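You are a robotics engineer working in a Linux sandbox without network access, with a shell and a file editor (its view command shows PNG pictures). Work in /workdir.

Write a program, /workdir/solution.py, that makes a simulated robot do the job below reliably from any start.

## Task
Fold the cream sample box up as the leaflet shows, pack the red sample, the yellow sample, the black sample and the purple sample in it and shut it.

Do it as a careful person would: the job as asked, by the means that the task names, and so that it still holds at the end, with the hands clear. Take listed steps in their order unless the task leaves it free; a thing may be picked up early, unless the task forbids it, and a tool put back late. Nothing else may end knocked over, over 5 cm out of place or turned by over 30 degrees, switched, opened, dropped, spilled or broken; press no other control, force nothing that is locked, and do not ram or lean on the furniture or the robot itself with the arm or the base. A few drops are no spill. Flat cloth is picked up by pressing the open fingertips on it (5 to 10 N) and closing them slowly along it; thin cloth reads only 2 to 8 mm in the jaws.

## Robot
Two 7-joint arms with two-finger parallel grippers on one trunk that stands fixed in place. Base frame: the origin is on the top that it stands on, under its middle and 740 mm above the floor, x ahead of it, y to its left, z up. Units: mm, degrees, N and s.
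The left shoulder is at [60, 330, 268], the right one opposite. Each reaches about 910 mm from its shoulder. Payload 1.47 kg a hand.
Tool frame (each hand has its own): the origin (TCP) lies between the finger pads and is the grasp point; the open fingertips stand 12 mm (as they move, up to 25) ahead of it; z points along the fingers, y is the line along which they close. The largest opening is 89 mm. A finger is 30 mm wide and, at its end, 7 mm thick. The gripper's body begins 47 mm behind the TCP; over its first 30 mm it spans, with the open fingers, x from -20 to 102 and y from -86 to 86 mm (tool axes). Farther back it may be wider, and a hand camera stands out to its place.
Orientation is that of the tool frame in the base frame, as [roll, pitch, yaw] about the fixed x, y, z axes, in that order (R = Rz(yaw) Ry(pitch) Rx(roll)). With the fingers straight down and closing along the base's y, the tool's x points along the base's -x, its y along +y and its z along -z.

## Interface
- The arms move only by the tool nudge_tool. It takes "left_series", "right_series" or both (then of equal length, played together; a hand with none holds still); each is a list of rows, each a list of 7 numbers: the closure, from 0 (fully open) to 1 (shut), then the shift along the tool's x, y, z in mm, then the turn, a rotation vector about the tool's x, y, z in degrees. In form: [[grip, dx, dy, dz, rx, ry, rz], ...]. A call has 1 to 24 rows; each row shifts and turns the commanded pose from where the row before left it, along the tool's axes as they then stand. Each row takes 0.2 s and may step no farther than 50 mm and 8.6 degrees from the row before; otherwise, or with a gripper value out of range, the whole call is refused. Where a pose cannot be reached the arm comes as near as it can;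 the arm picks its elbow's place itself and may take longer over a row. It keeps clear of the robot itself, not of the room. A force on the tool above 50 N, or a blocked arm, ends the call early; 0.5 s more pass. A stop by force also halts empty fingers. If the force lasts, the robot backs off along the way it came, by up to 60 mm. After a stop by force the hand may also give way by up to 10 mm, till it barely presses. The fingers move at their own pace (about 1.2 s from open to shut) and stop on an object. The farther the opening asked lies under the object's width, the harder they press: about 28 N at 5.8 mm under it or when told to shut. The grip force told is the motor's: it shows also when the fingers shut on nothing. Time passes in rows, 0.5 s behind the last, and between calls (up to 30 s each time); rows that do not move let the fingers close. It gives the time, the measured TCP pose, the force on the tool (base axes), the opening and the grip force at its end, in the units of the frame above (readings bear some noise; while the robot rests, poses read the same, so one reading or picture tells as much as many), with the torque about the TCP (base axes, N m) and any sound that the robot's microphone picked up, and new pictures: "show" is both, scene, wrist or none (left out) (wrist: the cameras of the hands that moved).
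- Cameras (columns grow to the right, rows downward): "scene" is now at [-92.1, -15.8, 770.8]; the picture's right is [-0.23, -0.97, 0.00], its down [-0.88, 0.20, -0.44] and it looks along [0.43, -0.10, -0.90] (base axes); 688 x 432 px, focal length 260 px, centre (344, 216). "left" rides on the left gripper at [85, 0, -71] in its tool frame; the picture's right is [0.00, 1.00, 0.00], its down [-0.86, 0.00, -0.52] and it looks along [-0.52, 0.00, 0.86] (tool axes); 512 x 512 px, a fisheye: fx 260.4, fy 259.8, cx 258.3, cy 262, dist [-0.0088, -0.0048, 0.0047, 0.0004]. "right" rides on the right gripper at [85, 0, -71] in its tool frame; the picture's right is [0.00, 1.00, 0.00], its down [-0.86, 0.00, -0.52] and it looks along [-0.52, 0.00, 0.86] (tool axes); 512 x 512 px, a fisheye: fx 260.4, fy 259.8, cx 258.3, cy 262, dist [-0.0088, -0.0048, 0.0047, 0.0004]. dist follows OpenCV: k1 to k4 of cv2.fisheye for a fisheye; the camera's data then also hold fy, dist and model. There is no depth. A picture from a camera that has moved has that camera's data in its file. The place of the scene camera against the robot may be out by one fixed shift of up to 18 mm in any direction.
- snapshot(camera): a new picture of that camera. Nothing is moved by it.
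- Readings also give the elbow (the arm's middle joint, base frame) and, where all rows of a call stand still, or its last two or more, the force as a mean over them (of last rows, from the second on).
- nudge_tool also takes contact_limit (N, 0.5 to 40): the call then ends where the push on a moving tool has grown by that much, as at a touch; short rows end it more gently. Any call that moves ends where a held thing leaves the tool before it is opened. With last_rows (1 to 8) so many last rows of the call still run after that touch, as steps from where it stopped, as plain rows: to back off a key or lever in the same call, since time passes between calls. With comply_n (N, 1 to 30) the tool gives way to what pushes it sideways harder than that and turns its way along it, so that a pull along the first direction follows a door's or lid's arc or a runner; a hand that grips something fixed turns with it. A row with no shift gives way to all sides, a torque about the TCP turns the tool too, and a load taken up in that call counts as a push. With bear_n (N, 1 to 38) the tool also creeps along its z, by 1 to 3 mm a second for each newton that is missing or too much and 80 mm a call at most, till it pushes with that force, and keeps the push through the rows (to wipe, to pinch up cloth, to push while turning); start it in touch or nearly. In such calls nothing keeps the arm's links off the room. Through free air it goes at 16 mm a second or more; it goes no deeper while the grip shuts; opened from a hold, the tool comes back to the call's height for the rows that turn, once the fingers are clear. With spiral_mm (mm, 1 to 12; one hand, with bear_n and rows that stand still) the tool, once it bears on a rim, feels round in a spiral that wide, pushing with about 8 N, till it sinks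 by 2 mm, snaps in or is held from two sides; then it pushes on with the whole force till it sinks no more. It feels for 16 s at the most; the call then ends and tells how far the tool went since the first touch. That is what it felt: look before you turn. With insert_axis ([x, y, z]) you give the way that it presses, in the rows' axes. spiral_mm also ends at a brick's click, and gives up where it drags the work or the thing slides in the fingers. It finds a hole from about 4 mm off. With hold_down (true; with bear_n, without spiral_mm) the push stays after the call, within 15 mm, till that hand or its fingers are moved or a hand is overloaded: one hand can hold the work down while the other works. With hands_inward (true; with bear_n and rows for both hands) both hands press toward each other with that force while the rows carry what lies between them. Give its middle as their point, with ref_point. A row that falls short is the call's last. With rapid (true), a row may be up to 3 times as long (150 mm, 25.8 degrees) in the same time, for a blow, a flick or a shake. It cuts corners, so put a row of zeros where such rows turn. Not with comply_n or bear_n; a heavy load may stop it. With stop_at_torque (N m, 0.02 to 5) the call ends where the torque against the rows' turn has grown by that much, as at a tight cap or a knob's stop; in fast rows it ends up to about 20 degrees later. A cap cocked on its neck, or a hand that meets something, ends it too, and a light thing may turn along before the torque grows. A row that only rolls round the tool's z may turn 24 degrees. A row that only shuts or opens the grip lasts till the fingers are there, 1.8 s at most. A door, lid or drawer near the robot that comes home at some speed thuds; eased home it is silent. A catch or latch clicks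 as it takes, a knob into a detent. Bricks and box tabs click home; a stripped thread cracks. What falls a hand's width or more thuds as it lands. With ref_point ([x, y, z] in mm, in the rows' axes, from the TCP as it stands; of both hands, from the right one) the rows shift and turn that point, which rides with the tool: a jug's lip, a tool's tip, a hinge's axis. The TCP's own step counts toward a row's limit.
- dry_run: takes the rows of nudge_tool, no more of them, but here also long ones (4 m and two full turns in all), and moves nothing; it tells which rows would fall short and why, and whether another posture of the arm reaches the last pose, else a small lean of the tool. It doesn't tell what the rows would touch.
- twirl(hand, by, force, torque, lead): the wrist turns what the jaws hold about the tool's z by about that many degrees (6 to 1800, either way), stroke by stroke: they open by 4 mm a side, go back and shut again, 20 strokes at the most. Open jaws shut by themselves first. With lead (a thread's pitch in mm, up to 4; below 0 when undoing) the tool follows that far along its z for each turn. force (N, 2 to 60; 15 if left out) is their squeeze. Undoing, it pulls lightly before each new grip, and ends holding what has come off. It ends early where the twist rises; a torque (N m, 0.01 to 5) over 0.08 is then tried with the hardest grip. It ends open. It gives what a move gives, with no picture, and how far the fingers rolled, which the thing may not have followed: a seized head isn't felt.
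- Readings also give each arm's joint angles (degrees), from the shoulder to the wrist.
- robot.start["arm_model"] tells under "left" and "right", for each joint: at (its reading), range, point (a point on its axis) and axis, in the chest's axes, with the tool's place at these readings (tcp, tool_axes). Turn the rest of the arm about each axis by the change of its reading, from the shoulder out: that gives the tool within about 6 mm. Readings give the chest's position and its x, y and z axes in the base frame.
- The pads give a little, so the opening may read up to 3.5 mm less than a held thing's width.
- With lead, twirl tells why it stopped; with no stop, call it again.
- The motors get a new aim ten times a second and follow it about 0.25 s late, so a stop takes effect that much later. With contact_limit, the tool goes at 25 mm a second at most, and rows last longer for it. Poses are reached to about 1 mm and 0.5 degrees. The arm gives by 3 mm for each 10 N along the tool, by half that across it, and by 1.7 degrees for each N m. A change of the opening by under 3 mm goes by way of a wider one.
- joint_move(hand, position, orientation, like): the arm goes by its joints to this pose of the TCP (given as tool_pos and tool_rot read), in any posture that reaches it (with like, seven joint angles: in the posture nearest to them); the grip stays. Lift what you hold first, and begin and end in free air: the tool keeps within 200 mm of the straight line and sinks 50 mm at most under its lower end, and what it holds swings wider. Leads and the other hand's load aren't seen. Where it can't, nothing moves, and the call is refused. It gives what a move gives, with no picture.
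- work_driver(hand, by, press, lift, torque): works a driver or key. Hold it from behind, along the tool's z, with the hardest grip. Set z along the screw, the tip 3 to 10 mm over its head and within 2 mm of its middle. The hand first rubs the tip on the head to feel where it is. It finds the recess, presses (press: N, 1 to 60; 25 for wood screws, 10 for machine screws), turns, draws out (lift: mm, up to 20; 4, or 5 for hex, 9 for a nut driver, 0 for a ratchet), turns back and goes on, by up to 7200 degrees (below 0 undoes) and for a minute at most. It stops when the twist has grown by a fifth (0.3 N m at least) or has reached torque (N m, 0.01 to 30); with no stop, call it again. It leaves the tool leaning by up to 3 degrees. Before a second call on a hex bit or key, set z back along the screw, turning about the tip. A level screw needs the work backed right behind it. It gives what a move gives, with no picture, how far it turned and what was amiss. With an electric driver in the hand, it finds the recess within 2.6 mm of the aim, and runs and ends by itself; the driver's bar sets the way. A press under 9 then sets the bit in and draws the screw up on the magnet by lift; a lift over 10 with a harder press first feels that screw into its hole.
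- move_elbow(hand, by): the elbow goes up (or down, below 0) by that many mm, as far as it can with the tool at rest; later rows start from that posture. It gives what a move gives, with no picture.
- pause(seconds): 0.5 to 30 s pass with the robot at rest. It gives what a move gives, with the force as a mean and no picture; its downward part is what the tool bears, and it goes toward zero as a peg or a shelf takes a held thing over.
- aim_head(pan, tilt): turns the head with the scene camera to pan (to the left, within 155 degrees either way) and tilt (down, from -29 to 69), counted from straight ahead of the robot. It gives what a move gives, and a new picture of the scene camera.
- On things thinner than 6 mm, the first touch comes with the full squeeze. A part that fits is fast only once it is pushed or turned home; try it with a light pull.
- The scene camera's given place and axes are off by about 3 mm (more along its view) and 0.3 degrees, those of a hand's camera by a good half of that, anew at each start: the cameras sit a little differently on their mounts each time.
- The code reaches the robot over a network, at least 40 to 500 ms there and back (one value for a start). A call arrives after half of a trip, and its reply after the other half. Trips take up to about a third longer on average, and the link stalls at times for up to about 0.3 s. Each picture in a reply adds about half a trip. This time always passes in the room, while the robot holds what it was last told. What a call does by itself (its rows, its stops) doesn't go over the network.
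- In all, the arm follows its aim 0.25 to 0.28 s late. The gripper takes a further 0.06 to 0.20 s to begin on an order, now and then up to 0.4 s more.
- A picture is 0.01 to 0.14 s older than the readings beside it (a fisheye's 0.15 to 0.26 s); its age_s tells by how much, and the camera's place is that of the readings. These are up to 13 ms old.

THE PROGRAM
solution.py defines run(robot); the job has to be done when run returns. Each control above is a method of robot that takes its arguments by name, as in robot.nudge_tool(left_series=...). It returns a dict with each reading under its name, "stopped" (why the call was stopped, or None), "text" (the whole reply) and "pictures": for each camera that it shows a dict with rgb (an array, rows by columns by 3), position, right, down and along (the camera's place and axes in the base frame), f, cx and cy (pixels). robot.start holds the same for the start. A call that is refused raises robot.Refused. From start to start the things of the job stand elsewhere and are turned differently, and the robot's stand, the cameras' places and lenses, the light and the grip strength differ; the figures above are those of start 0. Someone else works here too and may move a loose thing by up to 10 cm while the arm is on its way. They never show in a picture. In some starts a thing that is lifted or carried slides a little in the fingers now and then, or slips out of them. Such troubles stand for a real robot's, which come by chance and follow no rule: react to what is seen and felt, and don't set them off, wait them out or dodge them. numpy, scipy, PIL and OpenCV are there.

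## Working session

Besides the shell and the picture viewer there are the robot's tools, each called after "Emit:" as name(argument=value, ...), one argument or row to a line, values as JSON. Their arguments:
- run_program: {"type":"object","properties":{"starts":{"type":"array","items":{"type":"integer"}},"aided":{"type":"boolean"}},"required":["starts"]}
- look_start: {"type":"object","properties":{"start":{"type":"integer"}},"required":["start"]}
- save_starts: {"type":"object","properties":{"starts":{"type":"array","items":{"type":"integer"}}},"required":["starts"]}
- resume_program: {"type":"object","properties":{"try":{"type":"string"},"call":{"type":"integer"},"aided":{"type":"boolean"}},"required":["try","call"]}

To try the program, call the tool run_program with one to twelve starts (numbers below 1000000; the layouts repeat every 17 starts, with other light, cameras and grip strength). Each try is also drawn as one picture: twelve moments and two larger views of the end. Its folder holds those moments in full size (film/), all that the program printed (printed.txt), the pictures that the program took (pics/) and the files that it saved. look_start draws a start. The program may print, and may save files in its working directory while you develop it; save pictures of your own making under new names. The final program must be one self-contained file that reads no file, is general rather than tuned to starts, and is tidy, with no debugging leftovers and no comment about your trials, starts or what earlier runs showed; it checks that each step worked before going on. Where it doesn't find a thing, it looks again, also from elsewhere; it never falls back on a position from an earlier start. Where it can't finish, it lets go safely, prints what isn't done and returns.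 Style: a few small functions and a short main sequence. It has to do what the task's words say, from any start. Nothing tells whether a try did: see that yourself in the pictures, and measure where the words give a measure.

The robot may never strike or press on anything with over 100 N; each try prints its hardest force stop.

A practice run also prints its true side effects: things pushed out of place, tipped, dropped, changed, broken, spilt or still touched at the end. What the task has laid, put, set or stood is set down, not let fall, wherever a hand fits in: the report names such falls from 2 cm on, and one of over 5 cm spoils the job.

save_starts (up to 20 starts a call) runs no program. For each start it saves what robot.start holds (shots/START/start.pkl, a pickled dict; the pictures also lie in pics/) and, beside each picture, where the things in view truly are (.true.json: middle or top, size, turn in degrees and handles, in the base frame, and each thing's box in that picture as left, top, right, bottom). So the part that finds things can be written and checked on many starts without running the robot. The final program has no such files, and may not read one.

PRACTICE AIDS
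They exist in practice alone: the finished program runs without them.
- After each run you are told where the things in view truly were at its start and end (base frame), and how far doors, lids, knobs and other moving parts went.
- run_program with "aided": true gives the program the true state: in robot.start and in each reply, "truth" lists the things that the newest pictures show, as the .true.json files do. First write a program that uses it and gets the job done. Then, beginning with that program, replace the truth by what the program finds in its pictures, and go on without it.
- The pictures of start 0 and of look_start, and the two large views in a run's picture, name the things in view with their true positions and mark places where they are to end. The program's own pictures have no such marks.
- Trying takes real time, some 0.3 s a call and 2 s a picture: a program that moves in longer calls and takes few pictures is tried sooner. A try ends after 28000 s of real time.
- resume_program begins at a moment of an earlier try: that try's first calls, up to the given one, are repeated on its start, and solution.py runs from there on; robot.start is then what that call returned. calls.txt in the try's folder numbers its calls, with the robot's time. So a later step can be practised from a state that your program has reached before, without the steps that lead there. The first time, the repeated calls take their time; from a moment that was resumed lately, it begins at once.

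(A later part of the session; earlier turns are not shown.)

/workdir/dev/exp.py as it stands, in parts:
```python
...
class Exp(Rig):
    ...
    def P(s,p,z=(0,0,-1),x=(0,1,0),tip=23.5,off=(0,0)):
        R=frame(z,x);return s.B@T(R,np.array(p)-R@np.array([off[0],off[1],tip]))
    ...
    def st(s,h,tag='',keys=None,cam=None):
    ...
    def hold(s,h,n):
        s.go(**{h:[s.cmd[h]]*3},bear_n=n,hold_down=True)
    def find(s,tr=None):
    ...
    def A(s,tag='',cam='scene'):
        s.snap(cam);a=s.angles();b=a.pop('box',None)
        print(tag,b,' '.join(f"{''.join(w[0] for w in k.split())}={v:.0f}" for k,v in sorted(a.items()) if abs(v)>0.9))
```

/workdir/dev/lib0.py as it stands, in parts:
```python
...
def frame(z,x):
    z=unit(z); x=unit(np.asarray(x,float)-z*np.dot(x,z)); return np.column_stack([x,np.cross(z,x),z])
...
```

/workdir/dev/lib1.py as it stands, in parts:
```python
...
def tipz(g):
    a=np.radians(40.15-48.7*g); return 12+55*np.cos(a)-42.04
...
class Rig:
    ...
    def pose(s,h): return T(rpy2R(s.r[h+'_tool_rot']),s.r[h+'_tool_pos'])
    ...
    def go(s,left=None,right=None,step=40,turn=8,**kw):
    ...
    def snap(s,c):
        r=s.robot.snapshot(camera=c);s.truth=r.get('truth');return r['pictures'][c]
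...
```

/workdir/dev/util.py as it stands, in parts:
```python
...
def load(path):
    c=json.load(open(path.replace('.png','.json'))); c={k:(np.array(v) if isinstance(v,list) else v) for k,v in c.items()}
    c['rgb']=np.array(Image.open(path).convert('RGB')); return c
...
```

Emit:
run_program(
  starts=[7],
  aided=true,
)

```text
start 7: the program ran to its end; ended at 25 s after 11 calls; force stops 0; side effects: none; picture: runs/015_start7/film.png
truly, at the start (base frame, mm): cream sample box middle [163.0, 130.0, 2.0], turned -98.0 degrees; red sample middle [189.0, -238.0, 18.0], turned -11.0 degrees; cream sample box inside top [165.0, 130.0, 3.0], turned -98.0 degrees; yellow sample middle [264.0, -252.0, 18.0], turned -11.0 degrees; black sample middle [203.0, -163.0, 18.0], turned -11.0 degrees; purple sample middle [278.0, -177.0, 18.0], turned -11.0 degrees; blue work t-shirt middle [592.0, -533.0, 48.0], its own corners (two of the hem, then the upper outer ends) [[498.0, -541.0, 8.0], [602.0, -513.0, 6.0], [512.0, -662.0, 16.0], [523.0, -473.0, 5.0]], the middle of its top edge [703.0, -565.0, 8.0], 12% lying open; cream sample box lid flap middle [413.0, 94.0, 2.0], turned to 0.0 degrees (shut 90.0, open 0.0); cream sample box right lid wing middle [324.0, 8.0, 2.0], turned to 0.0 degrees (shut 90.0, open 0.0); cream sample box lid middle [335.0, 106.0, 2.0], turned to -0.0 degrees (shut 90.0, open 0.0); white laundry tub middle [600.0, -555.0, 45.0], turned -90.0 degrees; cream sample box left lid wing middle [351.0, 203.0, 2.0], turned to 0.0 degrees (shut 90.0, open 0.0); cream sample box right back ear middle [236.0, 10.0, 2.0], turned to 0.0 degrees (shut 90.0, open 0.0); cream sample box back wall middle [252.0, 118.0, 2.0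], turned to -0.0 degrees (shut 90.0, open 0.0); cream sample box left back ear middle [266.0, 225.0, 2.0], turned to 0.0 degrees (shut 90.0, open 0.0); folded blue work t-shirt middle [189.0, -564.0, 29.0], turned -89.0 degrees
truly, at the end (base frame, mm): cream sample box middle [297.0, 69.0, 2.0], turned -94.0 degrees; red sample middle [189.0, -238.0, 18.0], turned -11.0 degrees; cream sample box inside top [298.0, 69.0, 3.0], turned -94.0 degrees; yellow sample middle [264.0, -252.0, 18.0], turned -11.0 degrees; black sample middle [203.0, -163.0, 18.0], turned -11.0 degrees; purple sample middle [278.0, -177.0, 18.0], turned -11.0 degrees; cream sample box right side middle [289.0, -40.0, 2.0], turned to 0.3 degrees (shut 90.0, open 0.0); cream sample box right back ear middle [378.0, -46.0, 2.0], turned to 0.3 degrees (shut 90.0, open 0.0); cream sample box left side middle [304.0, 178.0, 2.0], turned to 0.5 degrees (shut 90.0, open 0.0); cream sample box back wall middle [386.0, 63.0, 2.0], turned to 0.0 degrees (shut 90.0, open 0.0); cream sample box left back ear middle [392.0, 172.0, 2.0], turned to 0.5 degrees (shut 90.0, open 0.0); cream sample box left front ear middle [212.0, 184.0, 2.0], turned to -0.0 degrees (shut 90.0, open 0.0); cream sample box right lid wing middle [466.0, -41.0, 2.0], turned to 0.2 degrees (shut 90.0, open 0.0); cream sample box right front ear middle [198.0, -34.0, 2.0], turned to -0.0 degrees (shut 90.0, open 0.0); cream sample box lid middle [469.0, 57.0, 2.0], turned to 0.0 degrees (shut 90.0, open 0.0); cream sample box front wall middle [207.0, 75.0, 2.0], turned to -0.0 degrees (shut 90.0, open 0.0)
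truly, parts that move: cream sample box lid flap turns from 90 (shut) to 0 (open) degrees: 0 at the start, 0 to 0 on the way, 0 at the end; cream sample box right lid wing turns from 90 (shut) to 0 (open) degrees: 0 at the start, 0 to 0.2 on the way, 0.2 at the end; cream sample box lid turns from 90 (shut) to 0 (open) degrees: -0 at the start, -0 to -0 on the way, 0 at the end; cream sample box left lid wing turns from 90 (shut) to 0 (open) degrees: 0 at the start, 0 to 0.1 on the way, 0.1 at the end; cream sample box right back ear turns from 90 (shut) to 0 (open) degrees: 0 at the start, 0 to 0.3 on the way, 0.3 at the end; cream sample box back wall turns from 90 (shut) to 0 (open) degrees: -0 at the start, -0 to -0 on the way, 0 at the end; cream sample box left back ear turns from 90 (shut) to 0 (open) degrees: 0 at the start, 0 to 0.5 on the way, 0.5 at the end; cream sample box left side turns from 90 (shut) to 0 (open) degrees: 0 at the start, 0 to 0.5 on the way, 0.5 at the end
press r [-1.4 40.8 -8.4] e [0. 0. 0.] F [ 2.5 -1.2  9.2] {'box': ([163.0, 131.0, 2.0], -98.0, 0)} 
drag r [-0.9 41.  -9.3] e [0. 0. 0.] F [-1.1 -2.5  6.9] {'box': ([296.0, 69.0, 2.0], -94.0, 0)} 
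dragged ([297.0, 69.0, 2.0], -94.0, 0) 
[296.6  69.2] [45.5, -6.5, 0.3, 147.6, 24.1, 28.9, 25.8]
```

```bash
cd /workdir; ls; ls dev runs; cat dev/lib0.py dev/lib1.py dev/lib2.py dev/exp.py dev/t1.py dev/util.py
```

```text
dev
pics
runs
shots
solution.py
start0
dev:
exp.py
lib0.py
lib1.py
lib2.py
t1.py
util.py

runs:
002_start7
003_start7
004_start10
005_start10
006_start10
007_start4
008_start4
009_start4
010_start13
011_start4
012_start4
013_start4
014_start4
015_start7
import numpy as np, cv2, time
from scipy.spatial.transform import Rotation as Rot

def rpy2R(rpy): return Rot.from_euler('xyz', rpy, degrees=True).as_matrix()
def R2rpy(R): return Rot.from_matrix(R).as_euler('xyz', degrees=True).tolist()
def unit(v):
    v=np.asarray(v,float); return v/np.linalg.norm(v)
def frame(z,x):
    z=unit(z); x=unit(np.asarray(x,float)-z*np.dot(x,z)); return np.column_stack([x,np.cross(z,x),z])
def project(cam,P):
    P=np.atleast_2d(np.asarray(P,float))-np.asarray(cam['position'])
    x,y,z=P@np.asarray(cam['right']),P@np.asarray(cam['down']),P@np.asarray(cam['along'])
    if cam.get('model')=='fisheye':
        r=np.hypot(x,y); th=np.arctan2(r,z); k=cam['dist']
        d=th*(1+k[0]*th**2+k[1]*th**4+k[2]*th**6+k[3]*th**8)/np.maximum(r,1e-9)
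        return np.column_stack([cam['cx']+cam['f']*x*d,cam['cy']+cam['fy']*y*d])
    return np.column_stack([cam['cx']+cam['f']*x/z,cam['cy']+cam['f']*y/z])
def rays(cam,uv):
    uv=np.atleast_2d(np.asarray(uv,float))
    a=(uv[:,0]-cam['cx'])/cam['f']; b=(uv[:,1]-cam['cy'])/cam.get('fy',cam['f'])
    if cam.get('model')=='fisheye':
        d=np.hypot(a,b); th=d.copy(); k=cam['dist']
        for _ in range(6): th=d/(1+k[0]*th**2+k[1]*th**4+k[2]*th**6+k[3]*th**8)
        s=np.sin(th)/np.maximum(d,1e-9); v=np.column_stack([a*s,b*s,np.cos(th)])
    else: v=np.column_stack([a,b,np.ones_like(a)])
    v=v@np.array([cam['right'],cam['down'],cam['along']])
    return v/np.linalg.norm(v,axis=1)[:,None]
def on_plane(cam,uv,z=0):
    v=rays(cam,uv); p=np.asarray(cam['position'],float)
    return p+v*((z-p[2])/v[:,2])[:,None]

def T(R,p):
    M=np.eye(4);M[:3,:3]=R;M[:3,3]=p;return M
def RZ(a): return Rot.from_euler('z',a,degrees=True).as_matrix()
def RX(a): return Rot.from_euler('x',a,degrees=True).as_matrix()
def RY(a): return Rot.from_euler('y',a,degrees=True).as_matrix()
def tipz(g):
    a=np.radians(40.15-48.7*g); return 12+55*np.cos(a)-42.04
def gap_of(g):
    return 2*(9+55*np.sin(np.radians(40.15-48.7*g)))
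class Rig:
    def __init__(s,robot):
        s.robot=robot;s.r=robot.start
        s.grip={h:float(np.clip(1-s.r[h+'_finger_gap']/89,0,1)) for h in('left','right')}
        for h in s.grip:
            if s.grip[h]>0.97:s.grip[h]=1.0
            if s.grip[h]<0.03:s.grip[h]=0.0
        s.cmd={h:s.pose(h) for h in('left','right')}
    def pose(s,h): return T(rpy2R(s.r[h+'_tool_rot']),s.r[h+'_tool_pos'])
    def force(s,h): return np.array(s.r[h+'_force'])
    def rows(s,h,path,step,turn):
        cur=s.cmd[h];out=[];g=s.grip[h]
        for item in path:
            M,g1=(item if isinstance(item,tuple) else (item,g))
            if M is None:M=cur
            rv=Rot.from_matrix(cur[:3,:3].T@M[:3,:3]).as_rotvec();d=M[:3,3]-cur[:3,3]
            n=max(1,int(np.ceil(max(np.linalg.norm(d)/step,np.degrees(np.linalg.norm(rv))/turn)-1e-6)))
            for k in range(n):
                out.append([float(g+(g1-g)*(k+1)/n)]+(cur[:3,:3].T@d/n).tolist()+np.degrees(rv/n).tolist())
                cur=T(cur[:3,:3]@Rot.from_rotvec(rv/n).as_matrix(),cur[:3,3]+d/n)
            g=g1
        return out,cur,g
    def go(s,left=None,right=None,step=40,turn=8,**kw):
        rows={};end={}
        for h,p in(('left',left),('right',right)):
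            if p is not None:
                rows[h],end[h],s.grip[h]=s.rows(h,p if isinstance(p,list) else [p],step,turn)
        n=max(len(v) for v in rows.values())
        for h,v in rows.items(): v+= [[v[-1][0]]+[0]*6]*(n-len(v))
        for i in range(0,n,24):
            s.r=s.robot.nudge_tool(**{h+'_series':v[i:i+24] for h,v in rows.items()},**kw)
            if s.r['stopped']:break
        for h in rows: s.cmd[h]=s.pose(h) if (s.r['stopped'] or 'bear_n' in kw) else end[h]
        return s.r['stopped']
    def jump(s,h,M,like=None):
        kw={} if like is None else {'like':list(like)}
        s.r=s.robot.joint_move(hand=h,position=M[:3,3].tolist(),orientation=R2rpy(M[:3,:3]),**kw);s.cmd[h]=M.copy()
    def snap(s,c):
        r=s.robot.snapshot(camera=c);s.truth=r.get('truth');return r['pictures'][c]
    def angles(s,tr=None):
        tr=tr or s.truth
        return {t['name'][17:] or 'box':(t['now'] if 'now' in t else (t['centre'],t['yaw'],t['tilt'])) for t in tr if t['name'].startswith('cream') and 'centre' in t}
    def say(s,h,B=np.eye(4),tag=''):
        M=np.linalg.inv(B)@s.pose(h);C=np.linalg.inv(B)@s.cmd[h]
        print(tag,h[0],'t',s.r['time'],'p',M[:3,3].round(1),'err',(M-C)[:3,3].round(1),'F',(B[:3,:3].T@s.force(h)).round(1),'gap',s.r[h+'_finger_gap'],s.r['stopped'] or '')
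def box_truth(tr):
    t={x['name']:x for x in tr}['cream sample box'];return T(RZ(t['yaw']),t['centre'][:2]+[0])

class Kin:
    def __init__(s,start,h):
        m=start['arm_model'][h];c=np.array(start['chest position'])
        s.at=np.array(m['at']);s.lim=np.array(m['range']);s.pt=np.array(m['point'])+c
        s.ax=np.array([unit(a) for a in m['axis']]);s.M=T(frame(m['tool_axes'][2],m['tool_axes'][0]),np.array(m['tcp'])+c)
        s.K=[np.array([[0,-a[2],a[1]],[a[2],0,-a[0]],[-a[1],a[0],0]]) for a in s.ax]
        s.sign=1 if h=='right' else -1
    def fk(s,q):
        R=np.eye(3);p=np.zeros(3);P=[];A=[]
        for i,d in enumerate(np.radians(q-s.at)):
            P.append(R@s.pt[i]+p);A.append(R@s.ax[i]);K=s.K[i]
            Ri=np.eye(3)+np.sin(d)*K+(1-np.cos(d))*K@K
            p=p+R@(s.pt[i]-Ri@s.pt[i]);R=R@Ri
        return T(R,p)@s.M,np.array(P),np.array(A)
    def ik(s,M,q,ref=None,n=60):
        q=np.array(q,float)
        for it in range(n):
            F,P,A=s.fk(q)
            e=np.r_[(M[:3,3]-F[:3,3])/300,Rot.from_matrix(M[:3,:3]@F[:3,:3].T).as_rotvec()]
            J=np.vstack([np.cross(A,F[:3,3]-P).T/300,A.T]);Ji=J.T@np.linalg.inv(J@J.T+1e-3*np.eye(6))
            dq=Ji@e
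            if it<n-10: dq+=(np.eye(7)-Ji@J)@np.radians(np.array([0,0,-q[2],0,0,0,0]))*0.3
            q=np.clip(q+np.degrees(dq*min(1,0.4/max(np.abs(dq).max(),1e-9))),s.lim[:,0]+3,s.lim[:,1]-3)
        return q,np.linalg.norm(e)*300
    def natural(s,M):
        d=M[:3,3]-M[:3,2]*250-s.pt[0];a=np.degrees(np.arctan2(d[1],d[0]))*s.ax[0][2]
        sols=[s.ik(M,[a,10,0,130,0,50,j]) for j in(0,-110,110)]
        return min(sols,key=lambda t:t[1]*10+abs(t[0][6])*0.05+abs(t[0][4])*0.1)

np.set_printoptions(suppress=True,linewidth=150)
class Exp(Rig):
    def __init__(s,robot,B=None):
        super().__init__(robot);s.K=None;s.B=B
        if 'arm_model' in robot.start: s.K={h:Kin(robot.start,h) for h in('left','right')}
    def P(s,p,z=(0,0,-1),x=(0,1,0),tip=23.5,off=(0,0)):
        R=frame(z,x);return s.B@T(R,np.array(p)-R@np.array([off[0],off[1],tip]))
    def nat(s,h,M):
        q,e=s.K[h].natural(M);s.jump(h,M,q)
        if e>1 or s.r['stopped']:print('JUMP',q.round(),e,s.r['stopped'])
    def st(s,h,tag='',keys=None,cam=None):
        M=np.linalg.inv(s.B)@s.pose(h);C=np.linalg.inv(s.B)@s.cmd[h]
        a=''
        if cam: s.snap(cam);a=s.angles()
        elif s.r.get('truth'): a=s.angles(s.r['truth'])
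        if a and keys is not None: a={k:v for k,v in a.items() if any(x in k for x in keys)}
        st=s.r['stopped'] or ''
        snd=[l for l in s.r['text'].split('\n') if 'sound' in l or 'click' in l]
        print(tag,h[0],(M[:3,3]+M[:3,2]*23.5).round(1),'e',(M-C)[:3,3].round(1),'F',(s.B[:3,:3].T@s.force(h)).round(1),a,st[:90],*snd)
    def hold(s,h,n):
        s.go(**{h:[s.cmd[h]]*3},bear_n=n,hold_down=True)
    def find(s,tr=None):
        tr=tr or s.r.get('truth') or s.truth
        L={'left side':(-86.5,0),'right side':(86.5,0),'front wall':(0,-66.5),'back wall':(0,66.5)}
        t={x['name']:x for x in tr};b=t['cream sample box'];a=[];w=[]
        for k,v in L.items():
            if 'cream sample box '+k in t: a.append(v);w.append(t['cream sample box '+k]['pivot'][:2])
        a.append((0,0));w.append(b['centre'][:2]);a=np.array(a,float);w=np.array(w,float)
        yaw=b['yaw']
        if len(a)>3:
            A=a-a.mean(0);W=w-w.mean(0);yaw=np.degrees(np.arctan2((A[:,0]*W[:,1]-A[:,1]*W[:,0]).sum(),(A*W).sum()))
        R=RZ(yaw);s.B=T(R,np.r_[w.mean(0)-R[:2,:2]@a.mean(0),0]);return s.B
    def A(s,tag='',cam='scene'):
        s.snap(cam);a=s.angles();b=a.pop('box',None)
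        print(tag,b,' '.join(f"{''.join(w[0] for w in k.split())}={v:.0f}" for k,v in sorted(a.items()) if abs(v)>0.9))
def run(robot):
    g=Exp(robot);g.find(robot.start['truth']);P=g.P;k=['box']
    g.r=robot.aim_head(pan=0,tilt=62)
    g.go(left=T(g.cmd['left'][:3,:3],(440,250,330)))
    g.nat('right',P((0,40,100),x=(0,1,0),tip=12))
    g.go(right=[P((0,40,10),x=(0,1,0),tip=12)])
    g.go(right=[g.cmd['right']]*6,bear_n=8);g.st('right','press',k)
    B0=g.B;rel=np.linalg.inv(B0)@g.cmd['right']
    g.B=T(RZ(-90),(335,30,0))
    g.go(right=g.B@rel,step=12,turn=3,bear_n=8);g.st('right','drag',k)
    g.go(right=P((0,40,100),x=(0,1,0),tip=12));g.A('dragged')
    g.go(right=[(P((-20,0,100),(-0.3,0,-1),(0,1,0)),1)])
    print(g.find()[:2,3],g.r['right_joint angles'])
    g.nat('left',P((-150,0,100),(0.3,0,-1),(0,1,0)))
    g.go(left=[(None,1)])
from lib0 import *
import json,glob
from PIL import Image
def load(path):
    c=json.load(open(path.replace('.png','.json'))); c={k:(np.array(v) if isinstance(v,list) else v) for k,v in c.items()}
    c['rgb']=np.array(Image.open(path).convert('RGB')); return c
def tri(obs):
    A=np.zeros((3,3));b=np.zeros(3)
    for cam,uv in obs:
        v=rays(cam,uv)[0];M=np.eye(3)-np.outer(v,v);A+=M;b+=M@cam['position']
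    return np.linalg.solve(A,b)
def ortho(cam,o,ex,ey,w,h,s=1.0):
    u,v=np.meshgrid(np.arange(int(w*s))/s,np.arange(int(h*s))/s)
    P=np.asarray(o)+u.reshape(-1,1)*ex+v.reshape(-1,1)*ey
    uv=project(cam,P).astype(np.float32).reshape(u.shape+(2,))
    return cv2.remap(cam['rgb'],uv[...,0],uv[...,1],cv2.INTER_CUBIC)
def sheet(ims,cols,out):
    ims=[Image.fromarray(i) if isinstance(i,np.ndarray) else (Image.open(i) if isinstance(i,str) else i) for i in ims]
    w=max(i.width for i in ims);h=max(i.height for i in ims)
    W=Image.new('RGB',(w*cols,h*((len(ims)+cols-1)//cols)))
    for k,i in enumerate(ims): W.paste(i,((k%cols)*w,(k//cols)*h))
    W.save(out)
```

View /workdir/start0/pics/000_scene.png

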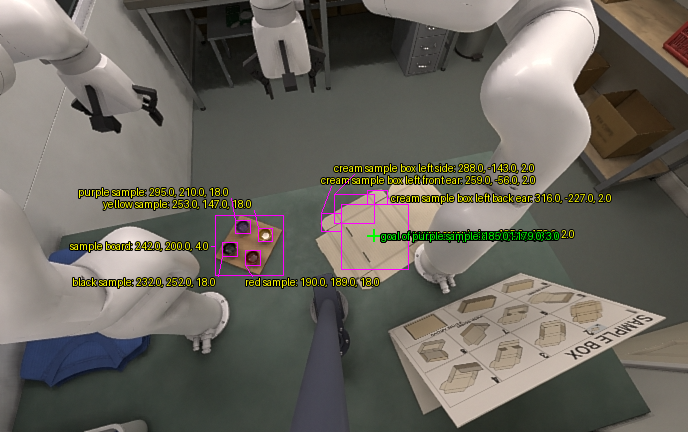

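```bash
cd /workdir; ls runs/015_start7 runs/015_start7/*/ | head -60; cat runs/015_start7/calls.txt | cut -c1-400; cat runs/015_start7/printed.txt; ls pics; python3 - <<E
import pickle
s=pickle.load(open('shots/7/start.pkl','rb'))
print(s.keys()); print(s['text'][:3000])
E
cat shots/7/pics/000_scene.true.json | head -c 5000
```

```text
runs/015_start7:
calls.txt
film
film.png
pics
printed.txt
solution.py

runs/015_start7/film/:
00_0s.png
01_1s.png
02_1s.png
03_7s.png
04_7s.png
05_15s.png
06_15s.png
07_17s.png
08_17s.png
09_23s.png
10_23s.png
11_25s.png

runs/015_start7/pics/:
000_left.json
000_left.png
000_right.json
000_right.png
000_scene.json
000_scene.png
001_scene.json
001_scene.png
010_scene.json
010_scene.png
1 1.3 s aim_head
2 3.6 s nudge_tool
3 7.4 s joint_move
4 8.8 s nudge_tool
5 10.8 s nudge_tool
6 15.0 s nudge_tool
7 16.6 s nudge_tool
8 16.8 s snapshot
9 18.4 s nudge_tool
10 22.5 s joint_move
11 24.8 s nudge_tool
press r [-1.4 40.8 -8.4] e [0. 0. 0.] F [ 2.5 -1.2  9.2] {'box': ([163.0, 131.0, 2.0], -98.0, 0)} 
drag r [-0.9 41.  -9.3] e [0. 0. 0.] F [-1.1 -2.5  6.9] {'box': ([296.0, 69.0, 2.0], -94.0, 0)} 
dragged ([297.0, 69.0, 2.0], -94.0, 0) 
[296.6  69.2] [45.5, -6.5, 0.3, 147.6, 24.1, 28.9, 25.8]
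dict_keys(['stopped', 'text', 'time', 'left_tool_pos', 'left_tool_rot', 'left_force', 'left_moment', 'left_finger_gap', 'left_finger_force', 'left_joint angles', 'left_elbow', 'right_tool_pos', 'right_tool_rot', 'right_force', 'right_moment', 'right_finger_gap', 'right_finger_force', 'right_joint angles', 'right_elbow', 'chest position', 'chest axes', 'head pan, tilt', 'pictures', 'arm_model'])
time: 0.0
left_tool_pos: [462.2, 22.0, 276.9]
left_tool_rot: [180.0, 0.0, 180.0]
left_force: [0.2, 0.2, -0.4]
left_moment: [-0.02, -0.02, 0.03]
left_finger_gap: 89.0
left_finger_force: 0.0
left_joint angles: [23.0, 5.8, 15.2, 102.2, -1.6, 72.3, -141.4]
left_elbow: [125.7, 285.0, 553.8]
right_tool_pos: [465.2, -402.7, 268.2]
right_tool_rot: [180.0, 0.1, -180.0]
right_force: [0.4, -0.1, 0.0]
right_moment: [0.02, 0.0, -0.01]
right_finger_gap: 88.7
right_finger_force: 0.0
right_joint angles: [-68.4, -21.2, 51.2, 122.9, 17.3, 71.5, 155.1]
right_elbow: [69.1, -244.9, 551.1]
chest position: [-0.0, -0.1, 268.1]
chest axes: [[1.0, 0.0, 0.0], [0.0, 1.0, 0.0], [0.0, 0.0, 1.0]]
head pan, tilt: [-14.9, 69.8]
{"time_s": 0.0, "things": [{"name": "cream sample box", "centre": [163.0, 130.0, 2.0], "size": [173.0, 133.0, 3.0], "yaw": -98.0, "tilt": 0, "foot_top_z": [0.0, 3.0], "box": [233, 208, 300, 262]}, {"name": "red sample", "centre": [189.0, -238.0, 18.0], "size": [42.0, 42.0, 20.0], "yaw": -11.0, "tilt": 0, "foot_top_z": [8.0, 28.0], "box": [387, 183, 403, 198]}, {"name": "cream sample box inside", "top": [165.0, 130.0, 3.0], "size": [146.0, 96.0], "yaw": -98.0}, {"name": "yellow sample", "centre": [264.0, -252.0, 18.0], "size": [42.0, 42.0, 20.0], "yaw": -11.0, "tilt": 0, "foot_top_z": [8.0, 28.0], "box": [384, 159, 399, 173]}, {"name": "black sample", "centre": [203.0, -163.0, 18.0], "size":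 [42.0, 42.0, 20.0], "yaw": -11.0, "tilt": 0, "foot_top_z": [8.0, 28.0], "box": [360, 185, 375, 199]}, {"name": "purple sample", "centre": [278.0, -177.0, 18.0], "size": [42.0, 42.0, 20.0], "yaw": -11.0, "tilt": 0, "foot_top_z": [8.0, 28.0], "box": [357, 161, 372, 175]}, {"name": "blue work t-shirt", "centre": [592.0, -533.0, 48.0], "corners": [[501.0, -461.0, 7.0], [528.0, -680.0, 11.0], [676.0, -634.0, 6.0], [655.0, -457.0, 65.0]], "top_z": 148.0, "own_corners": [[498.0, -541.0, 8.0], [602.0, -513.0, 6.0], [512.0, -662.0, 16.0], [523.0, -473.0, 5.0]], "lies_open": 0.12, "neck": [703.0, -565.0, 8.0], "box": [413, 15, 465, 78]}, {"name": "cream sample box lid flap", "centre": [413.0, 94.0, 2.0], "handles": [[424.0, 93.0, 2.0]], "moves": "turns", "axis": [-0.14, -0.99, 0.0], "pivot": [395.0, 97.0, 2.0], "now": 0.0, "shut_open": [90.0, 0.0], "box": [238, 146, 290, 161]}, {"name": "cream sample box right lid wing", "centre": [324.0, 8.0, 2.0], "handles": [[332.0, -6.0, 2.0]], "moves": "turns", "axis": [-0.99, 0.14, 0.0], "pivot": [323.0, 24.0, 2.0], "now": 0.0, "shut_open": [90.0, 0.0], "box": [292, 158, 306, 191]}, {"name": "cream sample box lid", "centre": [335.0, 106.0, 2.0], "moves": "turns", "axis": [-0.14, -0.99, 0.0], "pivot": [274.0, 114.0, 2.0], "now": -0.0, "shut_open": [90.0, 0.0], "box": [236, 156, 295, 199]}, {"name": "white laundry tub", "centre": [600.0, -555.0, 45.0], "size": [300.0, 240.0, 90.0], "yaw": -90.0, "tilt": 0, "foot_top_z": [0.0, 90.0], "box": [396, 8, 487, 98]}, {"name": "cream sample box left lid wing", "centre": [351.0, 203.0, 2.0], "handles": [[363.0, 214.0, 2.0]], "moves": "turns", "axis": [0.99, -0.14, 0.0], "pivot": [346.0, 187.0, 2.0], "now": 0.0, "shut_open": [90.0, 0.0], "box": [223, 164, 236, 198]}, {"name": "cream sample box right back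 ear", "centre": [236.0, 10.0, 2.0], "handles": [[255.0, 11.0, 2.0]], "moves": "turns", "axis": [-0.14, -0.99, 0.0], "pivot": [210.0, 13.0, 2.0], "now": 0.0, "shut_open": [90.0, 0.0], "box": [297, 191, 312, 209]}, {"name": "cream sample box back wall", "centre": [252.0, 118.0, 2.0], "moves": "turns", "axis": [-0.14, -0.99, 0.0], "pivot": [229.0, 121.0, 2.0], "now": -0.0, "shut_open": [90.0, 0.0], "box": [234, 193, 297, 215]}, {"name": "cream sample box left back ear", "centre": [266.0, 225.0, 2.0], "handles": [[284.0, 214.0, 2.0]], "moves": "turns", "axis": [-0.14, -0.99, 0.0], "pivot": [241.0, 230.0, 2.0], "now": 0.0, "shut_open": [90.0, 0.0], "box": [218, 199, 233, 217]}, {"name": "folded blue work t-shirt", "centre": [189.0, -564.0, 29.0], "size": [286.0, 372.0, 20.0], "yaw": -89.0, "tilt": 0, "foot_top_z": [20.0, 39.0], "box": [482, 157, 582, 231]}]}
```

View /workdir/runs/015_start7/film.png

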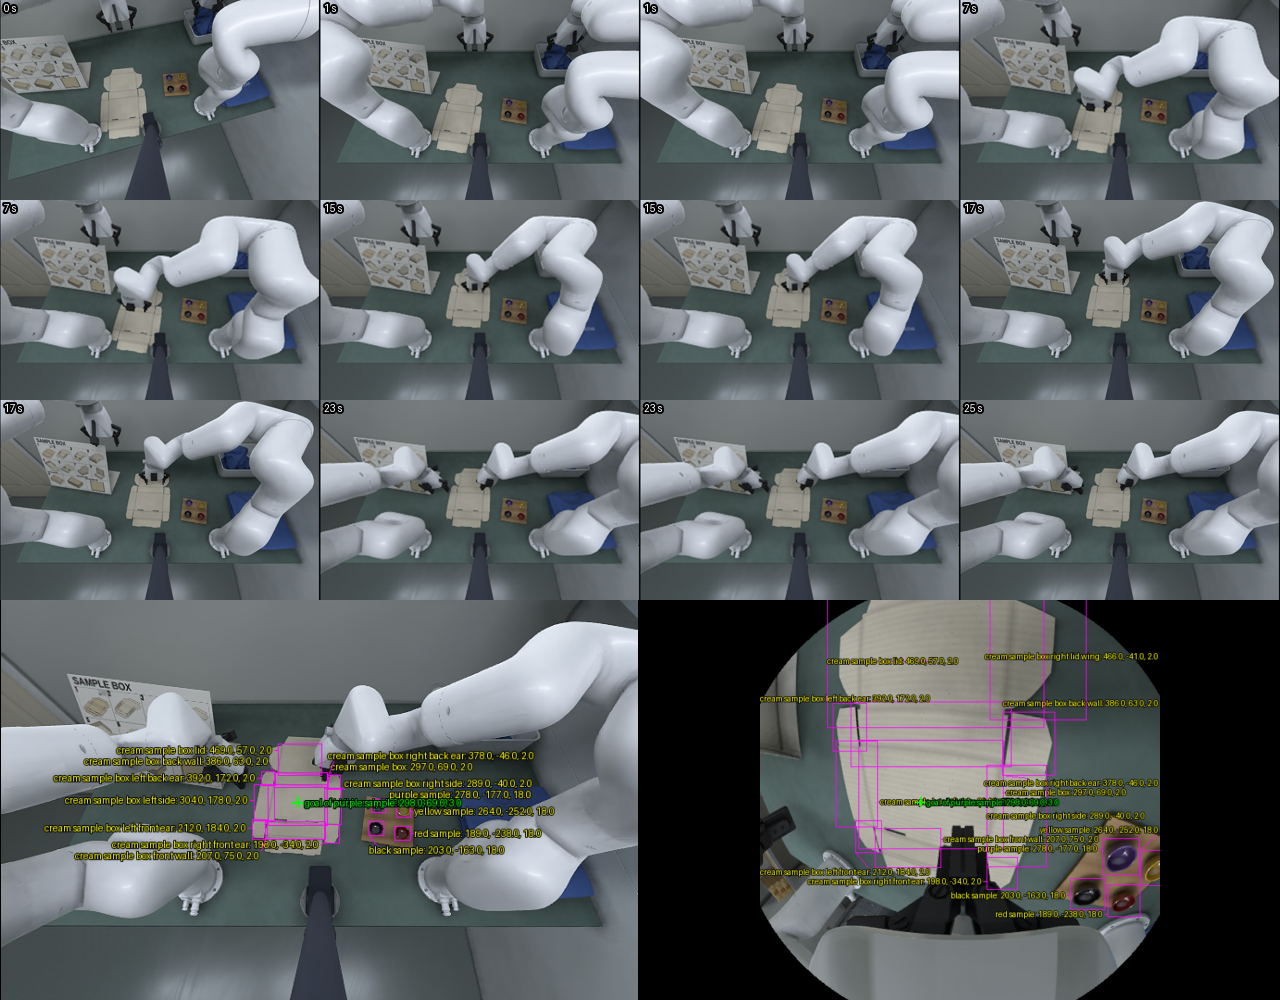

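```bash
cd /workdir; python3 - <<'E'
import json,glob,numpy as np,collections
acc=collections.defaultdict(list);sz=set()
for f in glob.glob('shots/*/pics/*.true.json'):
    t={x['name']:x for x in json.load(open(f))['things']}
    if 'cream sample box' not in t: continue
    b=t['cream sample box'];sz.add(tuple(b['size']))
    for k,v in t.items():
        if k.startswith('cream') and 'pivot' in v:
            ax=np.array(v['axis'][:2]);a=np.radians(b['yaw'])
            # refine yaw from axis
            aa=np.arctan2(ax[1],ax[0]);a=a+((aa-a+np.pi/4)%(np.pi/2)-np.pi/4)*0.5
            R=np.array([[np.cos(a),np.sin(a)],[-np.sin(a),np.cos(a)]])
            acc[k[17:]].append(np.r_[R@(np.array(v['pivot'][:2])-b['centre'][:2]),R@(np.array(v['centre'][:2])-b['centre'][:2])])
print(sz)
for k,v in sorted(acc.items()): print(f'{k:18s}',len(v),np.mean(v,0).round(1),np.std(v,0).round(1))
E
```

```text
{(173.0, 133.0, 3.0)}
back wall          24 [ 0.  66.6 -0.  89.4] [0.3 0.4 0.4 0.5]
front wall         42 [ -0.3 -66.4  -0.1 -89.4] [0.5 0.4 0.6 0.3]
inner wall         42 [  -0.2 -118.2   -0.2 -140.7] [0.5 0.4 0.4 0.4]
left back ear      18 [-109.9   63.3 -108.7   88.6] [0.4 0.5 0.4 0.4]
left front ear     45 [-109.8  -63.2 -109.2  -91.7] [0.5 0.5 0.6 0.5]
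left lid wing      6 [-81.9 173.  -98.5 175.9] [0.1 0.2 0.  0. ]
left side          39 [ -86.6    0.  -109.3    0.2] [0.4 0.5 0.4 0.6]
lid                6 [ 1.000e-01  1.117e+02 -3.000e-01  1.734e+02] [0.3 0.4 0.  0.2]
lid flap           6 [  0.3 234.1   0.3 252.5] [0.  0.3 0.4 0. ]
right back ear     24 [109.7  63.2 108.7  88.7] [0.4 0.4 0.5 0.5]
right front ear    42 [109.5 -63.1 109.  -91.8] [0.4 0.4 0.5 0.4]
right lid wing     9 [ 82.2 173.5  98.8 176. ] [0.3 0.3 0.3 0.5]
right side         39 [ 86.3   0.  109.   -0. ] [0.4 0.4 0.5 0.4]
wall top           42 [  -0.2 -111.6   -0.2 -115.2] [0.6 0.4 0.6 0.5]
```

```bash
cd /workdir/dev
cat > ops.py <<'E'

UP=np.array([0,0,1.])
def flap(g,h,o,u,L,xdir,over=150,top=55,inter=4,tilt=7,grip=0.6,gap=36.3,rr=28,keys=None,step=6,start=True):
    o=np.array([o[0],o[1],1.5]);u=np.array([u[0],u[1],0.]);t=np.radians(tilt)
    z=-UP*np.cos(t)-u*np.sin(t);R=frame(z,xdir);sg=np.sign(R[:,1]@u)
    Q=lambda a,b:g.P(o+u*a+UP*b,z,xdir,tipz(grip),(0,sg*gap/2))
    arc=lambda r,d,dz=0:Q(r*np.cos(np.radians(d)),r*np.sin(np.radians(d))+dz)
    g.go(**{h:[(Q(L+7,40),grip),Q(L+7,-1.7)]})
    g.go(**{h:[Q(L-7,-1.7)]},contact_limit=3,step=2);g.st(h,'edge',keys)
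    M=np.linalg.inv(g.B)@g.pose(h);Lc=(M[:3,3]+M[:3,:3]@[0,sg*gap/2,tipz(grip)]-o)@u
    print('Lc',round(Lc,1))
    path=[arc(Lc-inter,d,-1.7) for d in np.arange(0,top+1,5)]
    if over>top:
        path+=[Q(a,b) for a,b in np.linspace(((Lc-inter)*np.cos(np.radians(top)),(Lc-inter)*np.sin(np.radians(top))-1.7),(1.5,rr),6)[1:]]
        path+=[Q(rr*np.cos(a)+1.5*np.sin(a),rr*np.sin(a)-1.5*np.cos(a)) for a in np.radians(np.linspace(90,over,8)[1:])]
    g.go(**{h:path},step=step);g.st(h,'folded',keys,cam=h)
    return Q
E
cat > t1.py <<'E'
def run(robot):
    g=Exp(robot);g.snap('scene');g.find(g.truth);P=g.P
    g.go(right=[P((15,0,30),(-0.2,0,-1)),P((15,0,4),(-0.2,0,-1))]);g.hold('right',20)
    Q=flap(g,'left',(-86.5,0),(-1,0),45,(0,1,0),keys=['box','left side'])
    g.st('right')
    g.go(left=[Q(0,30),Q(25,35),Q(25,90)]);g.A('after','left')
E
cat > mk <<'E'
#!/bin/sh
cd /workdir/dev; cat lib0.py lib1.py lib2.py exp.py ops.py t1.py > ../solution.py; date
E
chmod +x mk; ./mk
```

```text
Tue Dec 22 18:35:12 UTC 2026
```

Emit:
resume_program(
  try="015_start7",
  call=11,
  aided=true,
)

```text
start 7: the program ran to its end; ended at 40 s after 9 calls; force stops 1, the hardest at 57 N; side effects: sample box is still touched; picture: runs/016_start7/film.png
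truly, at the start (base frame, mm): cream sample box middle [163.0, 130.0, 2.0], turned -98.0 degrees; red sample middle [189.0, -238.0, 18.0], turned -11.0 degrees; cream sample box inside top [165.0, 130.0, 3.0], turned -98.0 degrees; yellow sample middle [264.0, -252.0, 18.0], turned -11.0 degrees; black sample middle [203.0, -163.0, 18.0], turned -11.0 degrees; purple sample middle [278.0, -177.0, 18.0], turned -11.0 degrees; blue work t-shirt middle [592.0, -533.0, 48.0], its own corners (two of the hem, then the upper outer ends) [[498.0, -541.0, 8.0], [602.0, -513.0, 6.0], [512.0, -662.0, 16.0], [523.0, -473.0, 5.0]], the middle of its top edge [703.0, -565.0, 8.0], 12% lying open; cream sample box lid flap middle [413.0, 94.0, 2.0], turned to 0.0 degrees (shut 90.0, open 0.0); cream sample box right lid wing middle [324.0, 8.0, 2.0], turned to 0.0 degrees (shut 90.0, open 0.0); cream sample box lid middle [335.0, 106.0, 2.0], turned to -0.0 degrees (shut 90.0, open 0.0); white laundry tub middle [600.0, -555.0, 45.0], turned -90.0 degrees; cream sample box left lid wing middle [351.0, 203.0, 2.0], turned to 0.0 degrees (shut 90.0, open 0.0); cream sample box right back ear middle [236.0, 10.0, 2.0], turned to 0.0 degrees (shut 90.0, open 0.0); cream sample box back wall middle [252.0, 118.0, 2.0], turned to -0.0 degrees (shut 90.0, open 0.0); cream sample box left back ear middle [266.0, 225.0, 2.0], turned to 0.0 degrees (shut 90.0, open 0.0); folded blue work t-shirt middle [189.0, -564.0, 29.0], turned -89.0 degrees
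truly, at the end (base frame, mm): cream sample box middle [302.0, 63.0, 2.0], turned -95.0 degrees; red sample middle [189.0, -238.0, 18.0], turned -11.0 degrees; cream sample box inside top [303.0, 62.0, 3.0], turned -95.0 degrees; yellow sample middle [264.0, -252.0, 18.0], turned -11.0 degrees; black sample middle [203.0, -163.0, 18.0], turned -11.0 degrees; purple sample middle [278.0, -177.0, 18.0], turned -11.0 degrees; cream sample box front wall middle [213.0, 70.0, 2.0], turned to -0.0 degrees (shut 90.0, open 0.0); cream sample box back wall middle [391.0, 55.0, 2.0], turned to 0.0 degrees (shut 90.0, open 0.0); cream sample box right side middle [293.0, -46.0, 2.0], turned to 0.3 degrees (shut 90.0, open 0.0); cream sample box left side middle [310.0, 171.0, 2.0], turned to 0.6 degrees (shut 90.0, open 0.0); cream sample box wall top middle [187.0, 72.0, 2.0], turned to 0.0 degrees (shut 90.0, open 0.0); cream sample box right back ear middle [381.0, -53.0, 2.0], turned to 0.3 degrees (shut 90.0, open 0.0); cream sample box right front ear middle [202.0, -39.0, 2.0], turned to -0.0 degrees (shut 90.0, open 0.0); cream sample box left front ear middle [219.0, 179.0, 2.0], turned to -0.0 degrees (shut 90.0, open 0.0); cream sample box inner wall middle [161.0, 74.0, 2.0], turned to -0.0 degrees (shut 90.0, open 0.0); cream sample box left back ear middle [399.0, 164.0, 2.0], turned to 0.5 degrees (shut 90.0, open 0.0)
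truly, parts that move: cream sample box lid flap turns from 90 (shut) to 0 (open) degrees: 0 at the start, 0 to 0 on the way, 0 at the end; cream sample box right lid wing turns from 90 (shut) to 0 (open) degrees: 0 at the start, 0 to 0.2 on the way, 0.2 at the end; cream sample box lid turns from 90 (shut) to 0 (open) degrees: -0 at the start, -0 to -0 on the way, 0 at the end; cream sample box left lid wing turns from 90 (shut) to 0 (open) degrees: 0 at the start, 0 to 0.1 on the way, 0.1 at the end; cream sample box right back ear turns from 90 (shut) to 0 (open) degrees: 0 at the start, 0 to 0.3 on the way, 0.3 at the end; cream sample box back wall turns from 90 (shut) to 0 (open) degrees: -0 at the start, -0 to 0.1 on the way, 0 at the end; cream sample box left back ear turns from 90 (shut) to 0 (open) degrees: 0 at the start, 0 to 0.5 on the way, 0.5 at the end; cream sample box left side turns from 90 (shut) to 0 (open) degrees: 0 at the start, 0 to 0.6 on the way, 0.6 at the end
edge l [-119.2   -0.6    3.6] e [0. 0. 0.] F [ 0.2 -0.3  3.8] {'box': ([298.0, 71.0, 2.0], -94.0, 0), 'left side': 0.5} stopped in row 3 (left hand): the force on the tool changed by as much as was asked; the c
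Lc 50.7
folded l [-54.1   5.6  34.1] e [0. 0. 0.] F [-5.6 -2.4  5.8] {'box': ([302.0, 63.0, 2.0], -95.0, 0), 'left side': 0.6} stopped in row 24 (left hand): the force on the tool passed its limit at 57 N (the reading
 r [16.1  4.3  4.9] e [5.9 3.  0.9] F [1.3 1.  1.6] {'box': ([301.0, 64.0, 2.0], -95.0, 0), 'left side': 0.6, 'front wall': 0.0, 'right side': 0.3, 'back wall': 0.0, 'left back ear': 0.5, 'left front ear': -0.0, 'wall top': 0.0, 'right back ear': 0.3, 'right front ear': -0.0, 'inner wall': -0.0} stopped in row 24 (left hand): the force on the tool passed its limit at 57 N (the reading
after ([302.0, 63.0, 2.0], -95.0, 0)
```

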